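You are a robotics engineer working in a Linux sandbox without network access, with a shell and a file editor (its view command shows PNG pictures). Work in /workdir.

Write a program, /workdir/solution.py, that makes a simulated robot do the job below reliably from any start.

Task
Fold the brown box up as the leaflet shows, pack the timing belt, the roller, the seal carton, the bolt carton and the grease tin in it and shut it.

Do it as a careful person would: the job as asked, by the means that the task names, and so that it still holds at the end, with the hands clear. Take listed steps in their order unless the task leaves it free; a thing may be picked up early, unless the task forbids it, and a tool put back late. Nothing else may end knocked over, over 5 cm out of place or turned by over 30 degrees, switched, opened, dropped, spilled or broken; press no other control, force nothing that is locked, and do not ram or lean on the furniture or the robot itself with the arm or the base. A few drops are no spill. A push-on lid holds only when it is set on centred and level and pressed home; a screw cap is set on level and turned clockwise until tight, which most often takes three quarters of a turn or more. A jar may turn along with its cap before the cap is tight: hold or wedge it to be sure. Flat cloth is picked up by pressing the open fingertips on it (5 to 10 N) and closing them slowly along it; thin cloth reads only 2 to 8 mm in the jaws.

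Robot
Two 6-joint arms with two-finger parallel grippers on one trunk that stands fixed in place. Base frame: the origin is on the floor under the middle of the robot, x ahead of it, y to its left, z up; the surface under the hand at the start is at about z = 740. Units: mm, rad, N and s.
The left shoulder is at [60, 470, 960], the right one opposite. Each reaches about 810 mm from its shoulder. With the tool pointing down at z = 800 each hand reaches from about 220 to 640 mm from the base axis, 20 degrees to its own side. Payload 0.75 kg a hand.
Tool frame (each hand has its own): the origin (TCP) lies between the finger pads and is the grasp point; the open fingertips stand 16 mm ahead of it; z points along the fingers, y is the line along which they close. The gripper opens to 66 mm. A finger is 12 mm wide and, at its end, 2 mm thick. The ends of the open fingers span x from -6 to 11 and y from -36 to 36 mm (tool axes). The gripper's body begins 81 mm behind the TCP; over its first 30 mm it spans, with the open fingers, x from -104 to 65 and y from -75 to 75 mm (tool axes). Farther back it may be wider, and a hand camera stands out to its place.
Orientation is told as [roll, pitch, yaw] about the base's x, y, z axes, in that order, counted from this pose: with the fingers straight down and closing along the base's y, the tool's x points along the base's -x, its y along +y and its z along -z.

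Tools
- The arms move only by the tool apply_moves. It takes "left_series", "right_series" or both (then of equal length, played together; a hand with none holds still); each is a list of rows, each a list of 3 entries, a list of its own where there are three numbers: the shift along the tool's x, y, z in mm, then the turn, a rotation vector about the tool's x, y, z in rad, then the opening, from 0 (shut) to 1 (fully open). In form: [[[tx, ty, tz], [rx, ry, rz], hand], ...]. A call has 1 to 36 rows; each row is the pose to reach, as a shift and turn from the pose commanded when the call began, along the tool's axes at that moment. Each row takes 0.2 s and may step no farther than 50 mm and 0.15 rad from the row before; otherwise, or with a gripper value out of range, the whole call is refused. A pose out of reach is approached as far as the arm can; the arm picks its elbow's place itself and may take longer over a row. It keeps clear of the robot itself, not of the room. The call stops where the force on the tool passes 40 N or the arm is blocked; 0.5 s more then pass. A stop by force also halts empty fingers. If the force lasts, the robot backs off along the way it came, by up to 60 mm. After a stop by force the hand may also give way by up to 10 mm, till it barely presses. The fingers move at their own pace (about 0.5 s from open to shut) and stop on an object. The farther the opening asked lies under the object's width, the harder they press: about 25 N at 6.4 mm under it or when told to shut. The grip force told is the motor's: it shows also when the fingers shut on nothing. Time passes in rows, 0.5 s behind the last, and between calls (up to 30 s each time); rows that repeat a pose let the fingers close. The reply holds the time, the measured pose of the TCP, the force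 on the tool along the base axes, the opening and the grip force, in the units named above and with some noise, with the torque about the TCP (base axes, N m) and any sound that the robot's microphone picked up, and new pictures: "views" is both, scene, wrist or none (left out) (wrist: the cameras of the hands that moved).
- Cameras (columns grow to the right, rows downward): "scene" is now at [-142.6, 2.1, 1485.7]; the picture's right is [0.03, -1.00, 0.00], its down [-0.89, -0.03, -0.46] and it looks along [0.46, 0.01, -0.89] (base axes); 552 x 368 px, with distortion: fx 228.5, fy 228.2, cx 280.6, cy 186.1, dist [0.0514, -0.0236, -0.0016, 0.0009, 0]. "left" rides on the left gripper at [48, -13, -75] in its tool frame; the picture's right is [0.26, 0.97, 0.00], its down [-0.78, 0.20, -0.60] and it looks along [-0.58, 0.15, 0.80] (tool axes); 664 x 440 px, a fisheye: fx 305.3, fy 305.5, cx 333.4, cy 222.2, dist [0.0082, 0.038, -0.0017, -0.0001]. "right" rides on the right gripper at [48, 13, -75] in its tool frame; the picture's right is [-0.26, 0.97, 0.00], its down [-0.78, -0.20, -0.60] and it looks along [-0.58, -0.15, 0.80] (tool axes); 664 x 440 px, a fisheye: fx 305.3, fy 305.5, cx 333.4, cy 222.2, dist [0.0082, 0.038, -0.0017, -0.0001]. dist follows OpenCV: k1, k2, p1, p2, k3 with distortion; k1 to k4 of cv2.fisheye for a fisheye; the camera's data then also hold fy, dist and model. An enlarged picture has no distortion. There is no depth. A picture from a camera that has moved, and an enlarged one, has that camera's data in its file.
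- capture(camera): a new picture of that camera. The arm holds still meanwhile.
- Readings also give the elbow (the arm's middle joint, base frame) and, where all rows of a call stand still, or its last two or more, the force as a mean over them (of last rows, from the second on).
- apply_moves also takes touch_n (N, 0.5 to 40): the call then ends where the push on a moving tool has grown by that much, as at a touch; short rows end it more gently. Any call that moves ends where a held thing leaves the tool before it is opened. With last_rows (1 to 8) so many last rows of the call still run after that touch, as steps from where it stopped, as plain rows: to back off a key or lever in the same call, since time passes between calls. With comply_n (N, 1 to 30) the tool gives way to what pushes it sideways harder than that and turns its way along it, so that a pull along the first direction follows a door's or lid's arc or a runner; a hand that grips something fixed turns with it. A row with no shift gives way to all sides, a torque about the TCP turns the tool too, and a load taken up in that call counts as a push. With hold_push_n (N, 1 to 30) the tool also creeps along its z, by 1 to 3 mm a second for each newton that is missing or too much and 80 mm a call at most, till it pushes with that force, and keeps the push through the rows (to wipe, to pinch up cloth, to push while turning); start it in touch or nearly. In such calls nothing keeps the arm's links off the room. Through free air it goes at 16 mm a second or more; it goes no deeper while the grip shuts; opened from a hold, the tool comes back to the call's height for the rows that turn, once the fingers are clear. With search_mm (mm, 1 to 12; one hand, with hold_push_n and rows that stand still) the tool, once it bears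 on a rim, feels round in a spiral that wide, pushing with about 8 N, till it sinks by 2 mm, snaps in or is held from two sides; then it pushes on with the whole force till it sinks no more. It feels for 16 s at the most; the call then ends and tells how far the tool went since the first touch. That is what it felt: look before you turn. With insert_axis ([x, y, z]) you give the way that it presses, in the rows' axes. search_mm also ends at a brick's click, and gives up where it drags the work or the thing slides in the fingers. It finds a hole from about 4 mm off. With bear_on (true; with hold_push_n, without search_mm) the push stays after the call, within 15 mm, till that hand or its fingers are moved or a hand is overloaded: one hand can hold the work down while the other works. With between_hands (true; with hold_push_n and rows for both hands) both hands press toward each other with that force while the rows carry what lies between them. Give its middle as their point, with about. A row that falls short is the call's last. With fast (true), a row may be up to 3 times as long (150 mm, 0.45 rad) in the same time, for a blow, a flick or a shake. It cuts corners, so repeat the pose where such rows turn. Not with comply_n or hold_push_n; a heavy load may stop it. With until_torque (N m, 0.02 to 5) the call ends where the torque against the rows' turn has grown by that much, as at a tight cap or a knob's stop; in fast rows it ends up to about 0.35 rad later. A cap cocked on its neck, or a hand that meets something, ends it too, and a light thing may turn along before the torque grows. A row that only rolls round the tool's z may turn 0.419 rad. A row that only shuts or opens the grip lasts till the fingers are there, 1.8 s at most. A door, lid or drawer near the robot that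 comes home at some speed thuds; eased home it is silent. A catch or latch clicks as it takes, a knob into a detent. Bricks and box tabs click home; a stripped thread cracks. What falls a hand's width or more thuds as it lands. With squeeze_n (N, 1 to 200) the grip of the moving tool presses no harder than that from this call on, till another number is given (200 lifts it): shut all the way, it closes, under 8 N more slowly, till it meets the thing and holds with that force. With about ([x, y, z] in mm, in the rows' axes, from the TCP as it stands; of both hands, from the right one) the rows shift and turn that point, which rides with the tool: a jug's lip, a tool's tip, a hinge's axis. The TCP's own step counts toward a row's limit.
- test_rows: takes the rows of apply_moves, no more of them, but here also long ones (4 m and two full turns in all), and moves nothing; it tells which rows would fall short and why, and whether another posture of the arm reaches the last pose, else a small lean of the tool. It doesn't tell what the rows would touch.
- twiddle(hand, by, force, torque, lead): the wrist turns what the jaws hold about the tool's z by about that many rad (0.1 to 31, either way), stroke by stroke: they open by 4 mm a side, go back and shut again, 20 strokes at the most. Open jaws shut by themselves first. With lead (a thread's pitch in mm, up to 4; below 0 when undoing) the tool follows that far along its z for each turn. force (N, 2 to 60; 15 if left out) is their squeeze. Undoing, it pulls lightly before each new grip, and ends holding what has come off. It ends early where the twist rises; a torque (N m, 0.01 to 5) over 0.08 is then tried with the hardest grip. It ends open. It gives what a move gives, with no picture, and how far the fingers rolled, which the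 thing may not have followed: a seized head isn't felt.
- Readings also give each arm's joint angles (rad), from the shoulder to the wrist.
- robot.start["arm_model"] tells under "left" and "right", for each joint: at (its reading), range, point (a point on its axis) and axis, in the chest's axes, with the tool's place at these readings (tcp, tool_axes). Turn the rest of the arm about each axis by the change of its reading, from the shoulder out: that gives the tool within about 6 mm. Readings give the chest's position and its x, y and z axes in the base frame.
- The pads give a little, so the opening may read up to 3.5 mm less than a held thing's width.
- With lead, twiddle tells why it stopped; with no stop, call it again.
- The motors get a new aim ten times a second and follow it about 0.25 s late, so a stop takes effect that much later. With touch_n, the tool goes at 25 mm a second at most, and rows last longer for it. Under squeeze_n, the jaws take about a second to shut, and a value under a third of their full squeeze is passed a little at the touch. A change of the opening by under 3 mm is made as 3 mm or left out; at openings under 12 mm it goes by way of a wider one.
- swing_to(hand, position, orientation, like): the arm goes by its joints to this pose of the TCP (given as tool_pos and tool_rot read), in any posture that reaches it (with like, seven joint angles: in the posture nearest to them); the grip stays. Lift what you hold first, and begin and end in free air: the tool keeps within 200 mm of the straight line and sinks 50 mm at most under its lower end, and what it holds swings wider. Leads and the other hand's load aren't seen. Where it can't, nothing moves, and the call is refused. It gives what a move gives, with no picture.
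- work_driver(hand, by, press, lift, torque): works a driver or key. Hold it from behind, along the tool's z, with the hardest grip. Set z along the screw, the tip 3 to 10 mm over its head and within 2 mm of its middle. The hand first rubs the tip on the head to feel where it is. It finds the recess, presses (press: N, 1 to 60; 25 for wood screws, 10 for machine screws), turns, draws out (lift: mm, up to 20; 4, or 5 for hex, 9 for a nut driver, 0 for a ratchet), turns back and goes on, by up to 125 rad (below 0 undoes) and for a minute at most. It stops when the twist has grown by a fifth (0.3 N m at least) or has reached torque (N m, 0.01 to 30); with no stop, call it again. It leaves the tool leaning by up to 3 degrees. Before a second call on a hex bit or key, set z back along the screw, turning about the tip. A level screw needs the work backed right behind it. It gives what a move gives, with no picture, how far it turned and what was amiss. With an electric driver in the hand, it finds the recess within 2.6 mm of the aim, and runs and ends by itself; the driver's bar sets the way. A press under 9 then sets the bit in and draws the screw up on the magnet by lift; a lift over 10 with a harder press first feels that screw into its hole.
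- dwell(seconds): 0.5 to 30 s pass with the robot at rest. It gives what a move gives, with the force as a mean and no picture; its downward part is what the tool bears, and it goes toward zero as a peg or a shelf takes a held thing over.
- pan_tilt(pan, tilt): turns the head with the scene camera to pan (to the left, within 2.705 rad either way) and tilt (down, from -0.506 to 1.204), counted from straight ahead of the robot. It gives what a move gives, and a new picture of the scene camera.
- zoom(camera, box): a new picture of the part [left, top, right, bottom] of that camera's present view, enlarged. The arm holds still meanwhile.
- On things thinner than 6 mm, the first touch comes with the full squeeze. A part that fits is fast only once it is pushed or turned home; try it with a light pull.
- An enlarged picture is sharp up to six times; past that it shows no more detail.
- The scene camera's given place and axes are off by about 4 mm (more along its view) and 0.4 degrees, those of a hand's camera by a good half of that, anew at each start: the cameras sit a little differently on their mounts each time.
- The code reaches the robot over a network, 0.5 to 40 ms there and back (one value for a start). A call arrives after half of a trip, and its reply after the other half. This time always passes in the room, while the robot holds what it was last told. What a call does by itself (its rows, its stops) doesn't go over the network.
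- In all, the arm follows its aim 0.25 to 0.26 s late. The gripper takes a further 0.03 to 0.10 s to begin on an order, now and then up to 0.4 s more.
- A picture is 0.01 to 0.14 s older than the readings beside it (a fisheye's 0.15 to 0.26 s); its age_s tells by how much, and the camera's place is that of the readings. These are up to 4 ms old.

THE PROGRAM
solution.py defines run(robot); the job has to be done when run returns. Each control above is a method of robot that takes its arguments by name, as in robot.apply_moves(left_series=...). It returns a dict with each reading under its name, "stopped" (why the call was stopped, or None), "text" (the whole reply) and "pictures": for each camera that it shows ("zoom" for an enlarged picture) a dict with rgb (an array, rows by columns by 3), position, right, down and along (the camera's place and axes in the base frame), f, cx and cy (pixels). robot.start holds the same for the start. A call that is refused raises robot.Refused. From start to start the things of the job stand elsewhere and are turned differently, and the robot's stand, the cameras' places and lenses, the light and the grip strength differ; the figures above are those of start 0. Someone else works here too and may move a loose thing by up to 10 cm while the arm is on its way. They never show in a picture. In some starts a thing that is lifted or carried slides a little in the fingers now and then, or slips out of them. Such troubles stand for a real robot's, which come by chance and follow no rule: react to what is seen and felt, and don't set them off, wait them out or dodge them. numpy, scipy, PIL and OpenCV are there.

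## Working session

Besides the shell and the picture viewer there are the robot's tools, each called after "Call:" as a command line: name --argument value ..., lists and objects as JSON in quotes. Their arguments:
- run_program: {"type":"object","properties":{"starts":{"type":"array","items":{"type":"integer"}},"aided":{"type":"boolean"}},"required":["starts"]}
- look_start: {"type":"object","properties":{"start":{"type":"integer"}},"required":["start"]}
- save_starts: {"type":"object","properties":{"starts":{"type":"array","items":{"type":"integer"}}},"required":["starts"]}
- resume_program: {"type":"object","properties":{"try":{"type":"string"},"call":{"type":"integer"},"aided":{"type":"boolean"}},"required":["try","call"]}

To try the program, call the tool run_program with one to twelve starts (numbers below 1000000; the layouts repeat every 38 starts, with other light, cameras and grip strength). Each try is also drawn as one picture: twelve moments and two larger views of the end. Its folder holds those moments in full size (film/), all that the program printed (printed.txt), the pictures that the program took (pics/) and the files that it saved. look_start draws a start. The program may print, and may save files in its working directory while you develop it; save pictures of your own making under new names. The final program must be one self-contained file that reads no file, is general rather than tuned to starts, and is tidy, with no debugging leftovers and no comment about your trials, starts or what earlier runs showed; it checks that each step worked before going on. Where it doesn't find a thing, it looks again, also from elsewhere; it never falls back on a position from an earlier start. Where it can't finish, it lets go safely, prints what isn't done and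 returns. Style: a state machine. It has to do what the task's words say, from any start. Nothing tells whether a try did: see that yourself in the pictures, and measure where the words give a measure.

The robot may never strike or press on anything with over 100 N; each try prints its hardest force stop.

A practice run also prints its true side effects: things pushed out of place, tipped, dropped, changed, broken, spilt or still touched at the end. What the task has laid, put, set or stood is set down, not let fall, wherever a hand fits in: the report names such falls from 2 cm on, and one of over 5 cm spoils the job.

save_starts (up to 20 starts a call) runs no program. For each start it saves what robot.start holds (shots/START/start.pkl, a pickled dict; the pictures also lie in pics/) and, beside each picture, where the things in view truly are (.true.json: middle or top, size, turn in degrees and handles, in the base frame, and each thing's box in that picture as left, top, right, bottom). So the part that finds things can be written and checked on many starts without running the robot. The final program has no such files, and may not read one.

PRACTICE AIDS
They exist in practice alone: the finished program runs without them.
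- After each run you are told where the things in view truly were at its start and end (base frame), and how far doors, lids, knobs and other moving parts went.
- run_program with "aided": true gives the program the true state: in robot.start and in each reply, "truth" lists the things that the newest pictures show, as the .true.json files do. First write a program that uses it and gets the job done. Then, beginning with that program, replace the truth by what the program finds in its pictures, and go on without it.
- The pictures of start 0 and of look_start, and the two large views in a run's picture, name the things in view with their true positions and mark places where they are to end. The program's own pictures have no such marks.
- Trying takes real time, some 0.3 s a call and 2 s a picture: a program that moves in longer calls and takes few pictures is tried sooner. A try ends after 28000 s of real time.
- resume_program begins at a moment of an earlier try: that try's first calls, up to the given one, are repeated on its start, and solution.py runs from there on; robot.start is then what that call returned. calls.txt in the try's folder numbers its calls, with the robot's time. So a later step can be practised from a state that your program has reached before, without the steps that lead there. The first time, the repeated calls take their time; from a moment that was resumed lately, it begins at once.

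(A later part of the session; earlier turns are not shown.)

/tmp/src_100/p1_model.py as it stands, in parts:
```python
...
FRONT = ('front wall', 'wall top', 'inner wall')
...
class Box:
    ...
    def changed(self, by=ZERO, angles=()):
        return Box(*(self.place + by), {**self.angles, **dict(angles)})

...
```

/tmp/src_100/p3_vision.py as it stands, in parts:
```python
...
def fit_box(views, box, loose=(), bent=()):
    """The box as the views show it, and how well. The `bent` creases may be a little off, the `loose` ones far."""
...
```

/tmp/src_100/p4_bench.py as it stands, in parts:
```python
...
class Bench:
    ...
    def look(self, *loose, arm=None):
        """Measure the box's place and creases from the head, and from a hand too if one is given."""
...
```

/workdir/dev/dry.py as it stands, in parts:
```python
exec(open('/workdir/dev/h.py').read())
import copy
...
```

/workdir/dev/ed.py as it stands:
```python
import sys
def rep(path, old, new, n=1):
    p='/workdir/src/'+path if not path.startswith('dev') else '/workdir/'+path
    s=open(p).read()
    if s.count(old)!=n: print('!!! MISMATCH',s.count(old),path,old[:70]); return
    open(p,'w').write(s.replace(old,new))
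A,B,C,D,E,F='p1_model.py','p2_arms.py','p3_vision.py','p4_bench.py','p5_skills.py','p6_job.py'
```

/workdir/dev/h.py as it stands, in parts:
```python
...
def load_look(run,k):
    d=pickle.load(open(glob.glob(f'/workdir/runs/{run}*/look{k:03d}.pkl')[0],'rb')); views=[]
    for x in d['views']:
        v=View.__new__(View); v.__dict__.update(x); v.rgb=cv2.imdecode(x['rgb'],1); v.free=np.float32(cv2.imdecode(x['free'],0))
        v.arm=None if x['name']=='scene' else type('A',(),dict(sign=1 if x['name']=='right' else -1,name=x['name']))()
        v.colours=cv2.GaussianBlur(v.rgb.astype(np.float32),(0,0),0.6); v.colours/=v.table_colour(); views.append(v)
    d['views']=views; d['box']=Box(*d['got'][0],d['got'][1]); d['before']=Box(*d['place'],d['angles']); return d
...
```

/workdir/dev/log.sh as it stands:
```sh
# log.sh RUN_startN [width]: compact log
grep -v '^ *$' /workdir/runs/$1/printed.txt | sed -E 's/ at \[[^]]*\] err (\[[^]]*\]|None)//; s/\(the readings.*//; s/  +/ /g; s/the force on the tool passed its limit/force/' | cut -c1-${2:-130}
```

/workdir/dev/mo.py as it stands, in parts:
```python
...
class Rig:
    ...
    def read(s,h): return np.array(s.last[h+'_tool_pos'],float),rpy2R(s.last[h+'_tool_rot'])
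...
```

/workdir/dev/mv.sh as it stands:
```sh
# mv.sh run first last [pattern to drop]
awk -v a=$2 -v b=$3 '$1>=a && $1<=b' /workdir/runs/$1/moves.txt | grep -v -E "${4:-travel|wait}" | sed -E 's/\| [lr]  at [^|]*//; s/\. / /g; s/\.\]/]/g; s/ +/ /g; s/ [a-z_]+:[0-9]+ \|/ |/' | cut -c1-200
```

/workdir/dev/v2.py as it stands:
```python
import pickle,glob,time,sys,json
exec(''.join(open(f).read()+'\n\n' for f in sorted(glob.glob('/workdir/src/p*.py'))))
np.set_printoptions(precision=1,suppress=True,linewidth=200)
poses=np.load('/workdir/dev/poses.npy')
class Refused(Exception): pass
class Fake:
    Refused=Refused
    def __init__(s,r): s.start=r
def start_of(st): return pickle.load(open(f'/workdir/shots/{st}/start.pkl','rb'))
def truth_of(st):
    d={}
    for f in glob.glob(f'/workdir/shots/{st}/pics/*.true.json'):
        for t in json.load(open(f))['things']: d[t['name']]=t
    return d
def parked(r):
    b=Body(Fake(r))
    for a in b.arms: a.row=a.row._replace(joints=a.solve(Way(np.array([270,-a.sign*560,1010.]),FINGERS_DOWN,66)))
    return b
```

```bash
cd /workdir; cat > dev/mv3.sh <<'EOF'
# mv3.sh run first last [drop]: only front angles
awk -v a=$2 -v b=$3 '$1>=a && $1<=b' /workdir/runs/$1/moves.txt | grep -v -E "${4:-travel|wait|descend}" | sed -E 's/\| [lr]  at [^|#]*//; s/\. / /g; s/\.\]/]/g; s/ +/ /g; s/ [a-z_]+:[0-9]+ \|/ |/; s/ (fbe|nbe|bw|l|flap|fwg|nw)=[0-9]+//g' | cut -c1-190
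EOF
sh dev/mv3.sh 104_start1 438 492; grep -E "^==|look|front\[" runs/104_start1/printed.txt | sed -n '/lock the front/,$p' | head -14 | cut -c1-150
```

```text
438 roll_front:1380 | r* at [ 442 -243 32] err [1.9 2.1 3.5] push [0 3 1] F [ 4 -1 -3] w 0.0/0 g 26 # fw=6 wt=29 iw=9 fs=91 ffe=82 ns=91
439 roll_front:1380 | r* at [ 442 -223 59] err [0.3 3.4 2.6] push [0 4 1] F [ 0 -3 -4] w 0.0/0 g 26 # fw=21 wt=36 iw=12 fs=90 ffe=82 ns=90
440 roll_front:1380 | r* at [ 442 -206 70] err [-0.1 1.4 1.2] push [0 3 0] F [ 0 -3 -3] w 19.7/20 g 0 # fw=39 wt=36 iw=12 fs=88 ffe=84 ns=88
441 roll_front:1380 | r* at [ 443 -194 68] err [-0 2.8 3 ] push [ 0 3 -1] F [-4 -4 2] w 49.4/50 g 0 # fw=58 wt=35 iw=11 fs=86 ffe=86 ns=87
442 roll_front:1380 | r* at [ 443 -180 62] err [-0.5 3.7 2.9] push [ 0 3 -2] F [-3 -3 5] w 65.9/66 g 0 # fw=72 wt=35 iw=11 fs=86 ffe=88 ns=86
443 roll_front:1380 | r* at [ 444 -166 56] err [-0.8 5 3.6] push [ 0 2 -2] F [-4 -2 5] w 65.9/66 g 0 # fw=80 wt=43 iw=14 fs=86 ffe=88 ns=86
444 roll_front:1380 | r* at [ 444 -157 42] err [-1.2 2.5 0.9] push [ 0 1 -4] F [-2 -2 4] w 65.9/66 g 0 # fw=78 wt=77 iw=15 fs=86 ffe=88 ns=86
445 roll_front:1380 | r* at [ 444 -152 31] err [0.4 0.7 3.7] push [-0 -2 -5] F [-8 -5 12] w 58.6/58 g 0 # fw=79 wt=78 iw=40 fs=90 ffe=90 ns=90
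446 roll_front:1380 | r* at [ 444 -151 21] err [ 0.2 0.9 -0.2] push [-0 -3 -4] F [-5 1 4] w 44.8/44 g 2 # fw=86 wt=77 iw=68 fs=90 ffe=89 ns=90
447 roll_front:1380 | r* at [ 444 -151 17] err [-0.1 3.5 2.5] push [-0 -2 -2] F [-4 -0 4] w 27.3/27 g 1 # fw=88 wt=84 iw=73 fs=90 ffe=90 ns=90
448 roll_front:1380 | r* at [ 444 -152 19] err [-0.4 4.8 1.1] push [0 3 0] F [-2 -3 -2] w 16.2/5 g 28 # fw=89 wt=81 iw=86 fs=90 ffe=90 ns=90
449 squeeze_front:1399 | r* at [ 444 -142 8] err [-1.1 3.1 1.9] push [0 0 0] F [-3 0 1] w 40.2/40 g 1 # fw=86 wt=75 iw=70 fs=90 ffe=89 ns=90
450 squeeze_front:1402 | r* at [ 444 -147 8] err [ 1.9 -3.3 0.5] push [0 0 0] F [ 1 -1 -2] w 8.1/0 g 33 # fw=90 wt=70 iw=110 fs=90 ffe=90 ns=90
452 squeeze_front:1408 | r* at [ 443 -150 22] err [-3 3 -3.2] push [0 0 0] F [ 1 4 -1] w 16.2/16 g 2 # fw=89 wt=67 iw=102 fs=90 ffe=90 ns=90
453 squeeze_front:1409 | r* at [ 443 -150 7] err [-2.1 1 11.3] push [ 0 0 -15] F [-10 -7 37] w 8.1/0 g 33 # fw=90 wt=70 iw=110 fs=90 ffe=90 ns=90
454 squeeze_front:1410 | r* at [ 443 -150 7] err [-0.8 -1 -0.7] push [0 0 0] F [-1 -1 1] w 16.2/16 g 0 # fw=90 wt=70 iw=109 fs=90 ffe=90 ns=90
455 squeeze_front:1408 | r* at [ 443 -150 22] err [-0.9 -1.3 -2.9] push [0 0 0] F [-0 -1 -2] w 16.2/16 g 0 # fw=90 wt=70 iw=109 fs=90 ffe=90 ns=90
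456 squeeze_front:1409 | r* at [ 443 -150 7] err [-0.5 -0.1 12.1] push [ 0 0 -15] F [2 1 3] w 8.1/0 g 33 # fw=90 wt=71 iw=109 fs=90 ffe=90 ns=90
457 withdraw:1137 | r* at [ 443 -150 90] err [ 1.1 -1.1 -1.1] push [0 0 0] F [ 0 0 -2] w 20.2/20 g 0 # fw=90 wt=70 iw=109 fs=90 ffe=90 ns=90
458 withdraw:1137 | l* at [401 54 90] err [ 2.4 -1.2 1.9] push [0 0 0] F [ 3 -3 -3] w 19.7/20 g 0 # fw=52 wt=45 iw=65 fs=90 ffe=88 nfe=88
464 approach:1114 hold:1144 | l* at [401 -16 17] err [-1.1 0.3 0.5] push [0 0 0] F [-2 2 2] w 7.0/8 g 0 # fw=52 iw=65 fs=90 ffe=88 ns=90 nfe=88
465 bear:538 hold:1145 | l* at [401 -16 7] err [-2.2 1.1 -0.4] push [ 0 0 -16] F [-6 7 20] w 7.0/8 g 0 # fw=52 iw=65 fs=90 ffe=88 ns=90 nfe=87
466 bear:540 hold:1145 | l* at [401 -16 7] err [-2.1 1 -0.4] push [ 0 0 -22] F [-6 7 23] w 7.0/8 g 0 # fw=52 iw=65 fs=90 ffe=88 ns=90 nfe=87
480 approach:1114 shove_front:1388 | r* at [ 444 -175 42] err [0.1 0.3 3.4] push [0 0 0] F [ 0 -0 1] w 65.9/66 g 0 # fw=52 wt=45 iw=64 fs=90 ffe=88 ns=90
481 shove_front:1390 | r* at [ 445 -138 38] err [-1 3.3 2.2] push [0 4 0] F [-4 -6 3] w 42.7/42 g 1 # fw=90 wt=47 iw=66 fs=90 ffe=90 ns=90
482 squeeze_front:1399 | r* at [ 445 -143 8] err [1 2.1 2.8] push [0 0 0] F [1 2 3] w 39.7/40 g 1 # fw=86 wt=61 iw=84 fs=90 ffe=89 ns=90
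483 squeeze_front:1402 | r* at [ 444 -148 8] err [ 2.8 -4.5 -0.7] push [0 0 0] F [ 4 1 -1] w 8.4/0 g 15 # fw=90 wt=69 iw=111 fs=90 ffe=90 ns=90
485 squeeze_front:1408 | r* at [ 444 -151 22] err [-2.6 0.3 -5.5] push [0 0 0] F [ 2 3 -5] w 16.2/16 g 2 # fw=89 wt=67 iw=102 fs=90 ffe=90 ns=90
486 squeeze_front:1409 | r* at [ 444 -151 7] err [-1.7 -1.7 9.4] push [ 0 0 -15] F [-10 -8 37] w 8.1/0 g 33 # fw=90 wt=70 iw=110 fs=90 ffe=90 ns=90
487 squeeze_front:1410 | r* at [ 444 -151 7] err [-2.8 -0.1 -1 ] push [0 0 0] F [-5 -4 3] w 13.8/16 g 5 # fw=89 wt=71 iw=104 fs=90 ffe=90 ns=90
488 squeeze_front:1408 | r* at [ 444 -151 22] err [-1.6 -1.9 -3.3] push [0 0 0] F [ 1 -0 -3] w 16.2/16 g 0 # fw=90 wt=70 iw=108 fs=90 ffe=90 ns=90
489 squeeze_front:1409 | r* at [ 444 -151 7] err [-0.5 -2.1 12.1] push [ 0 0 -15] F [1 0 2] w 8.1/0 g 34 # fw=90 wt=72 iw=109 fs=90 ffe=90 ns=90
490 withdraw:1137 | r* at [ 444 -153 90] err [ 1.1 -0.4 -2.3] push [0 0 0] F [-1 -0 -2] w 20.2/20 g 0 # fw=90 wt=71 iw=108 fs=90 ffe=90 ns=90
491 withdraw:1137 | l* at [402 52 90] err [1.2 0.5 0.1] push [0 0 0] F [ 3 -4 -2] w 19.2/19 g 0 # fw=90 wt=71 iw=108 fs=90 ffe=90 nfe=90
== lock the front wall @call 382 t=740
  look34[384] s q=0.99 at [405.8 -42.2  -1.2] err [ 0.  -0.  -0.6]
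  look35[394] s q=1.00 at [402.  -58.9   0.2] err [-1.6 -6.3  0.5]
  look36[401] r q=1.00 at [402.5 -59.6   0.2] err [-0.1 -3.2 -0.1] fw=0/0
  look37[404] r q=1.00 at [402.4 -59.7   0.1] err [-0.2 -3.1 -0.1] fs=82/81
  look38[419] r q=0.99 at [399.6 -61.4  -1.2] err [-0.6 -3.  -0.4] fs=83/92 ns=79/79
  look39[434] r q=0.99 at [400.1 -61.4  -1.1] err [-0.3 -3.  -0.2] wt=18/16 iw=1/2 fs=84/92 ns=79/91
  roll_front[448] w=16.2 fw=89 wt=81 iw=86 fs=90 ffe=90 fbe=88 ns=90 nbe=89
== lock the front wall @call 461 t=882
  look40[462] s q=0.97 at [400.  -61.3  -0.9] err [-0.8 -3.1 -0.3] fw=90/52 wt=90/45 iw=90/65
  look41[469] r q=0.99 at [400.6 -62.3  -0.9] err [-0.4 -3.1 -0.3] fw=51/52 wt=89/45 iw=90/64
  look42[472] r q=0.99 at [400.8 -62.5  -0.9] err [-0.2 -3.3 -0.3] wt=55/45 fs=91/90
  look43[475] r q=0.99 at [400.8 -62.6  -0.9] err [-0.2 -3.2 -0.3] wt=54/45 ns=89/90
  look44[478] r q=0.99 at [400.8 -62.6  -0.9] err [-0.4 -2.8 -0.3] wt=47/45 iw=61/64
```

```bash
cd /workdir; grep -E "^==|look|front\[|Failed" runs/104_start4/printed.txt | sed -n '/bend the inner/,$p' | head -32 | cut -c1-150; n=$(grep "== lock the front" runs/104_start4/printed.txt | head -1 | sed -E 's/.*call ([0-9]+).*/\1/'); grep -E "roll_front|squeeze_front" runs/104_start4/moves.txt | head -24 | awk '{print $1}' | tr '\n' ' '
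```

```text
== bend the inner wall @call 359 t=670
  look30[361] s q=0.99 at [407.1 -63.6  -2.2] err [-6.7 -1.6 -0.4]
  look31[371] s q=0.99 at [401.9 -60.1  -0.3] err [-6.9 -1.7 -0.4]
  look32[374] r q=0.99 at [401.8 -60.2  -0.3] err [-7.  -1.8 -0.4] wt=0/-0
  look33[386] r q=0.99 at [403.9 -54.7  -0.2] err [-6.5 -0.9 -0.6] wt=11/6
  look34[398] r q=0.99 at [405.7 -52.   -0.2] err [-6.3  0.2 -0.8] wt=22/7 iw=0/18
== lock the front wall @call 399 t=759
  look35[401] s q=0.99 at [405.6 -52.   -0.1] err [-6.4  0.2 -0.8] wt=22/7 iw=0/18
  look36[408] r q=0.99 at [406.1 -52.6  -0.2] err [-6.5 -1.8 -0.4] fw=-1/0 wt=23/7 iw=0/18
  look37[411] r q=0.99 at [405.9 -52.6  -0.2] err [-6.9 -1.6 -0.5] wt=23/7 iw=0/18 fs=83/81
  look38[426] r q=0.99 at [403.7 -54.1  -1.3] err [-6.9 -1.5 -0.4] wt=23/7 iw=0/18 fs=84/92 ns=79/78
  look39[441] r q=0.98 at [404.  -54.2  -1.3] err [-6.8 -1.6 -0.6] wt=18/7 iw=6/17 fs=85/92 ns=79/90
  roll_front[455] w=7.3 fw=83 wt=2 iw=8 fs=82 ffe=88 fbe=88 ns=84 nbe=88
  squeeze_front[468] w=30.1 fw=76 wt=3 iw=15 fs=82 ffe=87 fbe=88 ns=84 nbe=88
  look40[471] r q=0.98 at [403.3 -52.1  -5.8] err [-7.5  0.7 -1.8] fw=45/74 wt=90/-1 iw=90/8
Failed to lock the front wall: the front wall sprang open.
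== lock the front wall @call 476 t=888
  look41[477] s q=0.96 at [421.9 -40.2 -13.3] err [-3.3 -4.8  0.4] fw=45/56 wt=55/-1 iw=62/11 ffe=90/82 ns=90/72 nfe=90/82
  look42[487] s q=0.96 at [403.8 -57.6  -3.6] err [-12.8  -5.    3.1] wt=55/-1 iw=62/11 ffe=90/81 ns=90/72 nfe=90/82
  look43[497] s q=0.96 at [400.8 -60.   -1.4] err [-8.2 -2.   0.4] wt=55/-1 iw=62/11 ffe=90/81 ns=90/72 nfe=90/82
  look44[504] r q=0.97 at [401.4 -61.   -1.4] err [-7.  -1.6 -0.5] fw=2/48 wt=55/-1 iw=62/11 ffe=89/81 ns=90/72 nfe=90/82
  look45[507] r q=0.97 at [401.5 -61.2  -1.4] err [-7.1 -1.6 -0.5] fw=2/48 wt=55/-1 iw=62/11 fs=84/82 ffe=90/81 ns=90/72 nfe=90/82
  look46[522] r q=0.96 at [398.9 -62.7  -2.7] err [-6.7 -1.5 -0.5] fw=2/48 wt=55/-1 iw=62/11 fs=86/92 ns=73/72 nfe=90/82
  look47[537] r q=0.95 at [399.6 -55.7  -2.6] err [-6.8  5.7 -0.5] fw=2/48 wt=76/-1 iw=11/11 ns=73/90
  roll_front[549] w=5.9 fw=33 iw=10 fs=88 ffe=106 fbe=88 ns=88 nbe=85
  squeeze_front[562] w=30.1 fw=33 iw=10 fs=90 ffe=85 fbe=88 ns=88 nbe=85
  look48[565] r q=0.98 at [399.5 -62.9  -2.7] err [-7.1 -1.5 -0.6] fw=32/33 wt=90/-1 iw=90/10 nfe=90/82
Failed to lock the front wall: the front wall sprang open.
== lock the front wall @call 570 t=1069
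  look49[571] s q=0.96 at [397.4 -61.7  -2.6] err [-7.  -1.3 -0.5] wt=55/-1 iw=62/10 nfe=90/82
  look50[581] s q=0.96 at [399.5 -59.9  -1.3] err [-7.1 -1.1 -0.4] wt=55/-1 iw=62/10 nfe=90/82
  look51[588] r q=0.97 at [400.1 -60.7  -1.3] err [-6.9 -1.5 -0.4] fw=-3/34 wt=55/-1 iw=62/10 nfe=90/82
442 443 444 445 446 447 448 449 450 451 452 453 454 455 456 457 458 459 460 461 462 463 464 465 
```

```bash
cd /workdir; sh dev/mv3.sh 104_start4 441 468 | sed -E 's/ (fs|ns|ffe|nfe)=[0-9]+//g'; grep map_table runs/104_start4/printed.txt | tail -1 | cut -c1-700
```

```text
443 approach:1114 roll_front:1377 | r* at [ 444 -255 11] err [-0.2 2.9 1 ] push [0 0 0] F [-2 -0 2] w 0.0/0 g 16 # wt=7 iw=17
444 roll_front:1378 | r* at [ 445 -243 11] err [ 0.4 -0.7 -0 ] push [0 0 0] F [-3 -3 2] w 0.0/0 g 16 # wt=7 iw=18
445 roll_front:1380 | r* at [ 445 -236 33] err [0 4.2 1.2] push [0 3 1] F [ 2 -2 -2] w 0.0/0 g 16 # fw=7 wt=14 iw=26
446 roll_front:1380 | r* at [ 445 -216 59] err [-1.2 4 -1.7] push [0 4 1] F [ 1 -2 -4] w 0.0/0 g 16 # fw=19 wt=19 iw=33
447 roll_front:1380 | r* at [ 447 -199 74] err [-1.1 4.1 0.6] push [0 3 0] F [ 1 -2 -3] w 19.9/20 g 0 # fw=41 wt=19 iw=33
448 roll_front:1380 | r* at [ 447 -187 71] err [0.1 4 2.4] push [ 0 3 -1] F [-3 -3 4] w 50.0/50 g 0 # fw=51 wt=21 iw=38
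449 roll_front:1380 | r* at [ 447 -174 63] err [-1 1.4 -0.3] push [ 0 3 -2] F [-3 -4 1] w 66.0/66 g 0 # fw=33 wt=11 iw=21
450 roll_front:1380 | r* at [ 447 -158 58] err [ 1.3 -4 -2.6] push [ 0 2 -2] F [-4 -7 3] w 66.0/66 g 0 # fw=39 wt=10 iw=20
451 roll_front:1380 | r* at [ 446 -143 47] err [ 5.9 -11.2 -4.3] push [ 0 1 -4] F [-2 -5 1] w 66.0/66 g 0 # fw=39 wt=10 iw=19
452 roll_front:1380 | r* at [ 446 -139 36] err [ 3.2 -12.6 -7.2] push [-0 -2 -5] F [-3 -4 1] w 58.1/58 g 1 # fw=42 wt=10 iw=19
453 roll_front:1380 | r* at [ 446 -137 27] err [ 7.2 -18.1 -6.8] push [-0 -3 -4] F [-5 -5 2] w 45.1/44 g 2 # fw=46 wt=10 iw=19
454 roll_front:1380 | r* at [ 446 -137 15] err [ 10.3 -16.9 -2.3] push [-0 -2 -2] F [-3 -8 3] w 28.0/27 g 3 # fw=58 wt=11 iw=19
455 roll_front:1380 | r* at [ 446 -139 12] err [10.7 -6.3 4 ] push [0 3 0] F [-1 -8 5] w 7.3/5 g 9 # fw=83 wt=2 iw=8
456 squeeze_front:1399 | r* at [ 447 -135 8] err [ 2.5 -2.3 5.6] push [0 0 0] F [-7 -8 13] w 41.6/40 g 3 # fw=72 wt=8 iw=14
457 squeeze_front:1402 | r* at [ 447 -140 8] err [ 5.9 -3.3 8.1] push [0 0 0] F [-1 -2 8] w 5.2/0 g 22 # fw=89 wt=-7 iw=2
459 squeeze_front:1408 | r* at [ 447 -143 22] err [ 1.4 -5.2 -4.9] push [0 0 0] F [ 2 0 -4] w 16.1/16 g 1 # fw=75 iw=11
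460 squeeze_front:1409 | r* at [ 447 -143 7] err [ 0.3 -0.7 8.5] push [ 0 0 -15] F [-7 -7 29] w 5.2/0 g 21 # fw=90 iw=11
461 squeeze_front:1410 | r* at [ 447 -143 7] err [0.7 1.8 5.3] push [0 0 0] F [-4 -3 13] w 17.1/16 g 4 # fw=82 wt=6 iw=26
462 squeeze_front:1408 | r* at [ 447 -143 22] err [ 0.1 -3 -5.1] push [0 0 0] F [ 3 2 -5] w 15.7/16 g 0 # fw=78 wt=3 iw=16
463 squeeze_front:1409 | r* at [ 447 -143 7] err [ 0.7 -0.2 8.2] push [ 0 0 -15] F [-7 -6 29] w 4.9/0 g 22 # fw=90 iw=12
464 squeeze_front:1410 | r* at [ 447 -143 7] err [1 1.7 4.9] push [0 0 0] F [-7 -5 10] w 17.5/16 g 2 # fw=81 wt=6 iw=26
465 squeeze_front:1408 | r* at [ 447 -143 22] err [-0.4 -3.9 -5.5] push [0 0 0] F [ 0 -1 -4] w 16.8/16 g 1 # fw=77 wt=3 iw=16
466 squeeze_front:1409 | r* at [ 447 -143 7] err [-0.6 -0.5 8.2] push [ 0 0 -15] F [-8 -6 29] w 4.9/0 g 22 # fw=90 iw=12
467 squeeze_front:1410 | r* at [ 447 -143 7] err [-0 1.4 5.3] push [0 0 0] F [-5 -4 17] w 15.0/16 g 6 # fw=83 wt=3 iw=26
468 lift_off:1119 squeeze_front:1411 | r* at [ 447 -142 80] err [-0.2 -1.1 -3.8] push [0 0 0] F [ 1 -0 -3] w 30.1/30 g 0 # fw=76 wt=3 iw=15
  map_table[57] (array([608., -33.]), [np.float64(-694.0)], [np.float64(644.0)], {'timi': [647.0, -330.0], 'roll': [389.0, -414.0], 'seal': [376.0, 445.0], 'bolt': [362.0, 323.0], 'grea': [558.0, 347.0]}, {'scene': array([-7.3, -2.5, -2. ]), 'left': array([ 0.8, -1.2, -2.4,  1.4,  0. ,  0.4, -3.1,  0.2,  2.9]), 'right': array([-2.9,  2.6,  3.3, -0.8, -0.2,  0. ,  1.2,  2.8, -5.4])})
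```

```bash
cd /workdir; grep -n "^def \|^class " src/p3_vision.py; sed -n '/^def outline_samples/,/^def find_leaflet/p' src/p3_vision.py | head -5; awk '/^def search_box/,0' src/p3_vision.py | head -5; sed -n 95,215p src/p3_vision.py
```

```text
10:def tints(colours):
17:def is_card(light, warm, red):
21:def is_table(light, warm, red):
25:def is_paper(light, warm, red):
29:def is_black(light, warm, red):
33:def is_green(light, warm, red):
37:def is_red(light, warm, red):
41:def is_yellow(light, warm, red):
56:class View:
180:def misfit(box, views, edges):
188:class Patch:
228:def box_patch(view, box, margin, step):
234:def search_box(view, box):
248:def fit_box(views, box, loose=(), bent=()):
276:def fit_cameras(views, box):
299:def item_patch(view, low, high, step, mark):
310:def find_item(view, name, low, high, screen):
344:def find_leaflet(view):
def search_box(view, box):
    """The place where the box, bent as it is, best fits the card in a wide view."""
    patch, best = box_patch(view, box, 320, 4), []
    for turn in np.radians(np.arange(-48, 49, 4)):
        turned = box.changed((0, 0, turn - box.place[2]))
        return self.place[:2] + rays[..., :2] * (TABLE - self.place[2]) / np.minimum(rays[..., 2:], -10)

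    def unhidden(self, shape, arms):
        free = np.ones(shape, np.float32)
        if self.arm:
            free[:] = 0
            cv2.circle(free, tuple(self.centre.astype(int).tolist()), int(1.05 * self.focal[0]), 1, -1)
            for finger in OWN_FINGERS:
                cv2.fillPoly(free, [np.int32(finger * self.focal * (self.arm.sign, 1) + self.centre)], 0)
        ring = heading(np.arange(0, 360, 36)).T
        for *centre, radius in np.vstack([arm.spheres() for arm in arms]):
            ray = unit(centre - self.place)
            if ray @ self.axes[:, 2] > 0.3:
                across = unit(np.cross(ray, self.axes[:, 0]))
                limb = centre + (radius + 5) * ring @ [across, np.cross(ray, across)]
                cv2.fillConvexPoly(free, np.int32(self.pixels(limb)), 0)
        return free

    def hide(self, corners):
        pixels = self.pixels(corners)
        if np.abs(pixels).max() < 2000:
            cv2.fillConvexPoly(self.free, cv2.convexHull(np.int32(pixels)), 0)

    def sample(self, pixels):
        """The colours at these pixels, and whether nothing of the robot covers them."""
        colours, free = (cv2.remap(layer, pixels.astype(np.float32), None, cv2.INTER_LINEAR)
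                         for layer in (self.colours, self.free))
        return colours, free > 0.99

    def shows(self, ground):
        """Whether points on the table are in front of the robot's platform and not seen too flatly."""
        edge = self.flatten(np.array([PLATFORM_EDGE + 8, 0, PLATFORM_TOP]))[0]
        reach = np.linalg.norm(ground[..., :2] - self.place[:2], axis=-1)
        return (ground[..., 0] > edge) & (reach < 2.2 * (self.place[2] - TABLE))

    def table_colour(self):
        ground = grid((230, -480), (800, 560), 6)
        colours, free = self.sample(self.pixels(ground))
        colours = colours[free & self.shows(ground) & (colours.sum(-1) > 150)]
        if len(colours) < 50:
            raise Trouble(f'the {self.name} camera sees too little of the table')
        warm = tints(colours)[1]
        return np.percentile(colours[warm < np.percentile(warm, 10) + 0.07], 45, axis=0)

    # ---- the box's outline

    def rim(self, box):
        """Points on the box's silhouette: their panels, their flat coordinates, their shadows, the way out."""
        rows, polygons = [], []
        for index, (panel, corners) in enumerate(zip(PANELS.values(), box.corners())):
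            ring = hull(self.flatten(corners))
            polygons.append(self.flatten(corners[ring]))
            for a, b, out in zip(ring, np.roll(ring, -1), outward(polygons[-1])):
                length = np.linalg.norm(corners[b] - corners[a])
                share = np.arange(3, length - 2.5, 4)[:, None] / length
                rows.append(np.hstack([share * 0 + index, panel.corners[a] + share * (panel.corners[b] - panel.corners[a]),
                                       self.flatten(corners[a] + share * (corners[b] - corners[a])), share * 0 + out]))
        rows = np.vstack(rows)
        for polygon, step in product(polygons, (1, 5)):
            rows = rows[outside(polygon, rows[:, 4:6] + step * rows[:, 6:]) > 0]
        rows = rows[self.shows(rows[:, 4:6])]
        return rows[:, 0].astype(int), rows[:, 1:4], rows[:, 4:6], rows[:, 6:]

    def edges(self, box, reach):
        """Where the card ends in the picture, within `reach` pixels of where it is expected to."""
        panels, flat, shadows, out = self.rim(box)
        if not len(panels):
            return Edges(panels, flat, shadows, shadows)
        here, along, beyond = (self.pixels(np.c_[shadows + step, np.full(len(out), TABLE)])
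                               for step in (0, out[:, ::-1] * (1, -1), out))
        normals = (along - here)[:, ::-1] * (1, -1) / np.linalg.norm(along - here, axis=1)[:, None]
        normals *= np.sign((normals * (beyond - here)).sum(1))[:, None]
        steps, each = np.arange(-reach - 3, reach + 3.1, 0.5), np.arange(len(here))
        colours, free = self.sample(here[:, None] + normals[:, None] * steps[:, None])
        fall = -gaussian_filter1d(colours[..., 0] - colours[..., 2], 1.5, axis=1, order=1)
        peak = 6 + np.argmax((fall * np.roll(free, 6, 1) * np.roll(free, -6, 1))[:, 6:-6], axis=1)
        before, top, after = (fall[each, peak + k] for k in (-1, 0, 1))
        shift = (before - after) / (2 * (before - 2 * top + after) - 1e-9)
        light, warm, _ = tints(colours[each, peak + 6])
        good = (free[each, peak - 6] & free[each, peak + 6] & is_card(*tints(colours[each, peak - 6]))
                & (warm < 0.2) & (light > 0.45) & (abs(shift) < 1))
        found = here + normals * (steps[peak] + shift / 2)[:, None]
        return Edges(panels[good], flat[good], normals[good], found[good])


def misfit(box, views, edges):
    """How many pixels the model's edges lie from the ones that were found."""
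    axes, shifts = (np.array(part) for part in zip(*box.frames().values()))
    return np.concatenate([
        ((view.pixels(np.einsum('nij,nj->ni', axes[e.panels], e.flat) + shifts[e.panels]) - e.pixels) * e.normals).sum(1)
        for view, e in zip(views, edges)])


class Patch:
    """A piece of the table as one view shows it: +1 where a colour is, -1 where it is not, 0 where hidden."""

    def __init__(self, view, low, high, step, test):
        self.view, self.step, self.ground = view, step, grid(low, high, step)
        colours, free = view.sample(view.pixels(self.ground))
        tint = tints(colours)
        self.marked = test(*tint)
        self.known = free & view.shows(self.ground) & (self.marked | (tint[0] > 0.4))
        self.marked &= self.known
        self.votes = self.vote()

    def vote(self):
        return cv2.GaussianBlur(np.float32(2 * self.marked - 1) * self.known, (0, 0), 1.2) * self.step ** 2

    def cover(self, bodies):
        cover = np.zeros(self.known.shape, np.uint8)
        for corners in bodies:
            cells = (self.view.flatten(corners) - self.ground[0, 0, :2])[:, ::-1] / self.step
            cv2.fillConvexPoly(cover, cv2.convexHull(np.int32(cells * 16)), 1, shift=4)
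        return cover

    def score(self, bodies):
        return self.votes[self.cover(bodies) > 0].sum()

    def agreement(self, bodies):
        """The share of the bodies' outline and of the colour near it that is common to both, and the share in view."""
        cover = self.cover(bodies)
```

```bash
cd /workdir; sed -n 215,356p src/p3_vision.py
```

```text
        cover = self.cover(bodies)
        near = cv2.dilate(cover, np.ones((1 + 2 * round(12 / self.step),) * 2, np.uint8)) > 0
        seen = (cover > 0) & self.known
        return (seen & self.marked).sum() / max(1, (seen | near & self.marked).sum()), seen.sum() / max(1, cover.sum())

    def blobs(self, smallest):
        """Masks of the coloured regions of at least this area, with their print and holes filled."""
        closed = cv2.morphologyEx(np.uint8(self.marked), cv2.MORPH_CLOSE, np.ones((1 + 2 * round(3 / self.step),) * 2))
        for contour in cv2.findContours(closed, cv2.RETR_EXTERNAL, cv2.CHAIN_APPROX_SIMPLE)[0]:
            if cv2.contourArea(cv2.convexHull(contour)) * self.step ** 2 > smallest:
                yield cv2.fillConvexPoly(np.zeros_like(closed), cv2.convexHull(contour), 1) > 0


def box_patch(view, box, margin, step):
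    shadows = view.flatten(np.vstack(box.corners()))
    return Patch(view, np.maximum(shadows.min(0) - margin, (150, -700)), np.minimum(shadows.max(0) + margin, 900),
                 step, is_card)


def search_box(view, box):
    """The place where the box, bent as it is, best fits the card in a wide view."""
    patch, best = box_patch(view, box, 320, 4), []
    for turn in np.radians(np.arange(-48, 49, 4)):
        turned = box.changed((0, 0, turn - box.place[2]))
        cover = patch.cover(turned.corners())
        shape = 1.5 * np.float32(cover) - 0.5 * cv2.dilate(cover, np.ones((9, 9)))
        anchor = np.int32((box.place[:2] - patch.ground[0, 0, :2]) / 4)
        scores = cv2.filter2D(patch.votes, -1, shape, anchor=tuple(anchor[::-1].tolist()), borderType=cv2.BORDER_CONSTANT)
        cell = np.unravel_index(scores.argmax(), scores.shape)
        best.append((scores.max(), turned.changed(np.r_[(cell - anchor) * 4, 0])))
    return max(best, key=lambda entry: entry[0])[1]


def fit_box(views, box, loose=(), bent=()):
    """The box as the views show it, and how well. The `bent` creases may be a little off, the `loose` ones far."""
    patches, expected = [box_patch(view, box, 70, 2) for view in views], box.angles

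    def score(trial):
        corners = trial.corners()
        return (sum(patch.score(corners) for patch in patches)
                - 0.05 * sum((trial.angles[name] - expected[name]) ** 2 for name in loose))

    for _ in range(2):
        for name in loose:
            angles = np.arange(-48 if 'ear' in name else 0, 113, 4)
            box = max((box.changed(angles={name: angle}) for angle in angles), key=score)
        box = box.changed(climb(lambda by: score(box.changed(by)), ZERO, (4, 4, 0.02)))
    names = [name for name in PANELS if name in loose or name in bent]
    spread = np.r_[5, 5, 0.02, [8 if name in loose else 1.5 for name in names]]

    def varied(x):
        return box.changed(x[:3], {name: box.angles[name] + by for name, by in zip(names, x[3:])})

    change = np.zeros(len(spread))
    for reach in (8, 5, 3):
        edges = [view.edges(varied(change), reach) for view in views]
        change = estimate(lambda x: misfit(varied(x), views, edges), spread, reach / 4, change)
    box = varied(change)
    return box, patches[0].agreement(box.corners())[0]


def fit_cameras(views, box):
    """The errors of all cameras and joints that make these views of the flat blank agree, and the blank's place."""
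    hand = [3] * 3 + [0.004] * 3 + [0.01, 0.01, 0.01, 0.03, 0.03, 0.1]
    spread = np.r_[15, 15, 0.02, [4] * 3, [0.007] * 3, hand, hand]

    def apply(x):
        errors = {'scene': x[3:9], 'left': x[9:21], 'right': x[21:]}
        for view in views:
            view.correct(errors[view.name])
        return box.changed(x[:3]), errors

    change = np.zeros(len(spread))
    for reach in (40, 28, 18, 11, 7, 4, 3):
        edges = [view.edges(apply(change)[0], reach if view.arm else min(reach, 8)) for view in views]
        change = estimate(lambda x: misfit(apply(x)[0], views, edges), spread, reach / 3, change)
    box, errors = apply(change)
    for name in errors:
        good = sum((abs(misfit(box, [view], [e])) < 1.5).sum() for view, e in zip(views, edges) if view.name == name)
        if good < (100 if name == 'scene' else 400):
            raise Trouble(f'the {name} camera\'s pictures of the blank do not fit together')
    return box, errors


def item_patch(view, low, high, step, mark):
    """Where an item's colour is; a band's colour counts only between two parts of that."""
    patch = Patch(view, low, high, step, mark.test)
    if mark.label:
        reach = 42 / step
        far_off = cv2.distanceTransform(np.uint8(~patch.marked), cv2.DIST_L2, 5) > reach
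        between = cv2.distanceTransform(np.uint8(~far_off), cv2.DIST_L2, 5) > reach
        patch.marked |= between & Patch(view, low, high, step, mark.label).marked
    return patch


def find_item(view, name, low, high, screen):
    """The item of this name within a part of the table, or None. Pictures on the `screen` don't count."""
    kind, mark, shadow, found = KINDS[name], MARKS[name], view.flatten(screen), []
    wide = item_patch(view, np.subtract(low, 60), np.add(high, 60), 2, mark)
    area = (kind.size[0] - 2 * mark.inset) * (kind.size[1] - 2 * mark.inset)
    for blob in wide.blobs(0.4 * area):
        middle = wide.ground[blob].mean(0)
        if blob.sum() * 4 > 4 * area or outside(shadow[hull(shadow)], middle[:2]) < 0:
            continue
        foot = middle + (view.place - middle) * (mark.bottom + kind.size[2]) / 2 / (view.place[2] - TABLE)
        patch = item_patch(view, middle[:2] - 0.9 * kind.size[0] - 10, middle[:2] + 0.9 * kind.size[0] + 10, 1, mark)
        shape = max(patch.blobs(0), key=np.sum, default=None)
        if shape is None or (shape & patch.marked).sum() < 0.55 * (shape & patch.known).sum():
            continue
        patch.marked, patch.known = shape, patch.known | shape
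        patch.votes = patch.vote()

        def placed(x):
            return Item(name, (x[0], x[1], TABLE), x[2])

        def score(x):
            return patch.score([placed(x).corners(mark.inset, mark.bottom)])

        turning = kind.shape != 'round'
        start = max((np.r_[foot[:2], turn] for turn in np.radians(np.arange(0, 180 if turning else 1, 6))), key=score)
        item = placed(climb(score, start, (2, 2, 0.04 * turning)))
        common, in_view = patch.agreement([item.corners(mark.inset, mark.bottom)])
        top = grid(item.foot - 15, item.foot + 15, 2) + kind.size[2] * UP
        labelled = not mark.label or mark.label(*tints(view.sample(view.pixels(top))[0])).mean() > 0.3
        if common > 0.72 and in_view > 0.6 and labelled and np.all((item.foot[:2] > low) & (item.foot[:2] < high)):
            found.append((common, item))
    return max(found, key=lambda entry: entry[0])[1] if found else None


def find_leaflet(view):
    """The leaflet's foot line: its x and the y of its middle."""
    patch = Patch(view, (400, -450), (800, 450), 2, is_paper)
    patch.marked = cv2.morphologyEx(np.uint8(patch.marked), cv2.MORPH_OPEN, np.ones((3, 3))) > 0
    blob = max(patch.blobs(20000), key=np.sum, default=None)
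    if blob is None:
        raise Trouble('the leaflet is not in view')
    points = patch.ground[blob]
    foot = np.percentile(points[:, 0], 1) - 2
    ends = points[abs(points[:, 0] - foot - 20) < 4, 1]
    return np.array([foot, (ends.min() + ends.max()) / 2])
```

```bash
cd /workdir; cat > /tmp/e.py <<'EOF'
exec(open('/workdir/dev/ed.py').read())
rep(C, '''    for _ in range(2):
        for name in loose:
            angles = np.arange(-48''', '''    if set(FRONT) <= set(loose):
        shapes = product(range(0, 91, 10), range(0, 91, 18), range(0, 91, 15))
        box = max((box.changed(angles=zip(FRONT, shape)) for shape in shapes), key=score)
    for _ in range(2):
        for name in loose:
            angles = np.arange(-48''')
EOF
python3 /tmp/e.py; cat > /tmp/t.py <<'EOF'
exec(open('/workdir/dev/h.py').read())
for run, ks in (('104_start4',(36,39,40,44,47,48,51)),('104_start1',(36,39,41,44))):
  for k in ks:
    d=load_look(run,k); t=time.time()
    for prior in (d['before'], d['before'].changed(angles=dict.fromkeys(FRONT,90))):
        b,q=fit_box(d['views'], prior, FRONT, d['bent'])
        print(run,k,'got',[round(b.angles[n]) for n in FRONT],'%.2f'%q,end='   ')
    print('true',[round(d['true'][1][n]) for n in FRONT], '%.1fs'%((time.time()-t)/2))
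import re
for run in ('104_start12','104_start2','104_start3','104_start1'):
    for l in open(f'/workdir/runs/{run}/printed.txt'):
        m=re.match(r'\s+look(\d+)\[\d+\] r .* fw=(\d+)/(89|90)',l)
        if m:
            d=load_look(run,int(m[1])); b,q=fit_box(d['views'], d['before'], FRONT, d['bent'])
            print(run,m[1],'got',[round(b.angles[n]) for n in FRONT],'%.2f'%q,'true',[round(d['true'][1][n]) for n in FRONT])
EOF
python3 /tmp/t.py
```

```text
104_start4 36 got [-1, 19, 5] 0.99   104_start4 36 got [0, 6, 20] 0.99   true [0, 7, 18] 0.4s
104_start4 39 got [-1, 20, 3] 0.98   104_start4 39 got [1, -2, 26] 0.98   true [0, 7, 17] 0.4s
104_start4 40 got [74, 2, 6] 0.99   104_start4 40 got [74, 2, 6] 0.99   true [74, -1, 8] 0.5s
104_start4 44 got [47, 3, 9] 0.99   104_start4 44 got [47, 3, 9] 0.99   true [48, -1, 11] 0.5s
104_start4 47 got [27, 20, 32] 0.97   104_start4 47 got [27, 19, 30] 0.97   true [48, -1, 11] 0.5s
104_start4 48 got [33, 1, 9] 0.99   104_start4 48 got [33, 1, 9] 0.99   true [33, -1, 10] 0.5s
104_start4 51 got [33, 0, 11] 0.99   104_start4 51 got [32, 10, 1] 0.99   true [34, -1, 10] 0.5s
104_start1 36 got [2, 2, 9] 0.98   104_start1 36 got [2, 1, 12] 0.98   true [0, 14, -1] 0.5s
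104_start1 39 got [90, 88, 88] 0.99   104_start1 39 got [90, 88, 88] 0.99   true [89, 92, 87] 0.5s
104_start1 41 got [90, 88, 88] 0.99   104_start1 41 got [90, 88, 88] 0.99   true [89, 92, 87] 0.4s
104_start1 44 got [90, 88, 88] 0.99   104_start1 44 got [90, 88, 88] 0.99   true [89, 92, 87] 0.5s
104_start12 37 got [90, 88, 88] 0.99 true [90, 80, 99]
104_start12 38 got [90, 88, 88] 0.99 true [89, 91, 88]
104_start2 37 got [90, 88, 88] 0.99 true [90, 80, 99]
104_start2 38 got [90, 88, 88] 0.99 true [89, 91, 88]
104_start3 39 got [90, 88, 88] 1.00 true [90, 82, 97]
104_start3 40 got [90, 88, 88] 0.99 true [89, 91, 88]
104_start1 46 got [90, 88, 88] 0.99 true [89, 92, 87]
104_start1 48 got [90, 88, 88] 0.99 true [89, 92, 87]
104_start1 50 got [92, 88, 112] 0.97 true [89, 92, 87]
104_start1 52 got [90, 88, 88] 0.97 true [89, 92, 87]
104_start1 55 got [90, 88, 88] 0.97 true [89, 92, 87]
```

```bash
cd /workdir; grep -E "^==|look|\[[0-9]+\] w=|Failed" runs/104_start18/printed.txt | sed -n '/raise the far wing/,$p' | grep -v -E "== pack" | sed -E 's/ at \[[^]]*\] err \[[^]]*\]//' | cut -c1-150 | awk '!/look[0-9]+\[[0-9]+\] s q=(1.00|0.9[6-9]) *$/' | head -50
```

```text
== raise the far wing @call 640 t=1281
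  look58[642] s q=0.98 fbe=82/75
  look59[649] l q=0.98 fbe=82/75 fwg=-2/0
  look60[661] l q=0.98 fbe=82/75 fwg=11/14
  look61[673] l q=0.98 fbe=82/75 fwg=22/27
  look62[685] l q=0.98 fbe=82/75 fwg=35/42
  look63[703] l q=0.98 fbe=82/75 fwg=90/86
== raise the near wing @call 706 t=1391
  look64[708] s q=0.99 fbe=81/75
  look66[726] l q=0.99 nw=5/1
  look67[738] l q=0.99 nw=27/24
  look68[757] l q=0.99 nw=88/89
== raise the flap @call 760 t=1499
  look70[771] l q=0.98 flap=-3/1
  look71[783] l q=0.98 flap=27/24
  look72[801] l q=0.98 flap=54/53
== slide the box between the hands @call 804 t=1586
== raise the lid @call 947 t=1816
  look86[948] s q=0.98 bw=-0/0 l=-0/-0
  steady[953] w=2.1 fw=89 wt=91 iw=88 fs=90 ffe=90 ns=90 nfe=90 nbe=87
  look87[954] s q=0.99 bw=-0/0 l=-0/-0
  look88[957] l q=0.99
  look89[982] l q=0.99 fbe=76/87 nw=87/89
  lift_lid[989] w=26.3 fw=89 wt=91 iw=88 bw=15 ffe=90 ns=90 nfe=90 nbe=88 nw=89
  look90[991] s q=0.99 bw=14/15 l=-1/5 fbe=76/87
  look91[994] l q=0.99 fbe=76/87
  look92[1019] l q=0.99 fbe=76/87 nw=81/84
  lift_lid[1026] w=26.3 fw=89 wt=91 iw=88 bw=17 ffe=90 ns=90 nfe=90 nbe=88 nw=89
  look93[1028] s q=0.98 bw=18/17 l=-3/6 flap=53/41 fbe=76/87 nw=81/89
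  look94[1031] l q=0.99 flap=49/41 fbe=76/87 nw=82/89
  look95[1056] l q=0.99 flap=48/42 fbe=77/87 nw=84/86
  lift_lid[1063] w=26.3 fw=89 wt=91 iw=88 flap=42 ffe=90 ns=90 nfe=90 nbe=88 nw=89
Failed to raise the lid: the lid does not stay up.
== raise the lid @call 1067 t=2014
  look96[1068] s q=0.99 bw=19/19 l=-2/-1 fbe=77/87
  steady[1073] w=2.1 fw=89 wt=91 iw=88 bw=19 fs=90 ffe=90 ns=89 nfe=90 nbe=88
  look97[1074] s q=0.99 bw=19/19 l=-2/-1 fbe=77/87
  swing_lid[1077] w=0.0 fw=89 wt=91 iw=88 l=10 flap=44 fwg=83 ns=89 nfe=90 nw=89
  look98[1082] s q=0.98 bw=40/40 l=-0/-0 fbe=77/87
== shut the box @call 1083 t=2059
  look99[1084] s q=0.98 bw=40/40 l=-0/-0 fbe=78/87
  swing_lid[1087] w=0.0 wt=91 bw=91 l=42 flap=44 fs=89 fbe=94 fwg=78 nbe=93 nw=89
  look100[1088] s q=0.91 l=42/42 fbe=78/94 fwg=86/78 nbe=87/93
  tuck_flap[1108] w=48.0 fw=89 wt=90 iw=89 bw=53 l=21 fbe=87 fwg=77 nbe=88 nw=88
  look101[1113] s q=0.75 bw=91/53 l=114/20 flap=48/59 fbe=77/87 fwg=86/77
Failed to shut the box: the lid does not stay shut.
== shut the box @call 1114 t=2122
  look102[1116] s q=0.82 bw=96/53 l=126/20 flap=16/59 fbe=75/87 fwg=84/77 nbe=97/88 nw=5/88
  swing_lid[1119] w=0.0 bw=45 l=20 flap=59 fs=89 fbe=87 fwg=77 nbe=88 nw=88
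  look103[1121] s q=0.75 bw=90/45 l=70/20 flap=16/59 fbe=75/87 fwg=84/77 nbe=97/88 nw=5/88
```

```bash
cd /workdir; for s in 100_start0 100_start5 100_start19 104_start12 104_start2 104_start3 104_start6 104_start14; do echo $s $(grep -A1 "lift_lid" runs/$s/printed.txt | grep look | sed -E 's/.*err \[[^]]*\]//') '|' $(grep "swing_lid" runs/$s/printed.txt | sed -E 's/ (fw|wt|iw|fs|ns|ffe|nfe)=[0-9]+//g; s/w=0.0//; s/swing_lid//'); done | cut -c1-260; sh dev/mv.sh 104_start18 982 990 travel | sed -E 's/ (fw|wt|iw|fs|ns|ffe|nfe)=[0-9]+//g'
```

```text
100_start0 bw=13/14 l=5/10 | [850] l=18 flap=47 fwg=90 nw=89 [860] bw=90 l=69 flap=47 fbe=90 fwg=90 nbe=90 nw=89 [887] bw=86 l=81 flap=88 fbe=89 fwg=89 nbe=89 nw=89 [914] bw=86 l=81 flap=88 fbe=89 fwg=89 nbe=89 nw=89 [941] bw=86 l=81 flap=88 fbe=89 fwg=89 nbe=
100_start5 bw=14/15 l=3/8 | [1089] l=13 flap=53 fwg=90 nbe=90 nw=90 [1099] bw=90 l=70 flap=52 fbe=90 fwg=90 nbe=90 nw=90
100_start19 bw=9/9 l=11/21 | [915] l=38 flap=55 fwg=88 nw=89 [925] bw=86 l=79 flap=55 fbe=89 fwg=89 nbe=90 nw=89
104_start12 bw=11/10 l=10/19 | [858] l=34 flap=52 fwg=92 nw=89 [868] bw=90 l=72 flap=52 fbe=90 fwg=92 nbe=90 nw=89
104_start2 bw=17/18 l=-1/3 | [760] l=12 flap=53 fwg=89 nw=89 [770] bw=90 l=67 flap=53 fbe=90 fwg=89 nbe=90 nw=89
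104_start3 bw=12/12 l=8/16 fbe=80/87 | [804] l=26 flap=52 fwg=87 nw=89 [814] bw=89 l=73 flap=52 fbe=90 fwg=88 nbe=90 nw=89
104_start6 bw=13/12 l=7/14 | [917] l=22 flap=54 fwg=92 nw=89 [927] bw=89 l=72 flap=53 fbe=90 fwg=92 nbe=90 nw=89 [957] bw=88 l=94 fbe=89 fwg=92 nbe=89 nw=89 [987] bw=88 l=94 fbe=89 fwg=92 nbe=89 nw=89
104_start14 bw=17/18 l=-1/4 | [983] l=11 flap=54 fwg=86 nw=90 [993] bw=90 l=68 flap=54 fbe=90 fwg=88 nbe=90 nw=90
982 wait:511 wrist:994 | l* at [379 261 90] err [-2.3 -1.7 1.1] push [0 0 0] F [ 3 -2 -3] w 65.5/66 g 0 
984 approach:1114 lift_lid:1450 | l* at [282 245 22] err [ 1.2 -2.5 2 ] push [0 0 0] F [ 1 -1 1] w 25.5/26 g 0 
985 lift_lid:1451 | l* at [282 245 22] err [-0.7 -2.4 0.4] push [0 0 0] F [-0 0 4] w 2.3/0 g 13 
986 lift_lid:1452 | l* at [282 120 160] err [0.4 3.2 1 ] push [0 0 1] F [-3 6 1] w 2.4/0 g 13 
987 wait:511 lift_lid:1453 | l* at [282 120 160] err [0.4 2.3 1.2] push [0 0 1] F [-3 6 1] w 2.3/0 g 12 
988 lift_lid:1454 | l* at [282 208 106] err [-1 -2.9 1.6] push [0 0 0] F [ 2 -4 -1] w 2.3/0 g 13 
989 lift_off:1119 lift_lid:1455 | l* at [281 205 200] err [-1 -0.5 1 ] push [0 0 0] F [ 0 0 -2] w 26.3/26 g 0 
```

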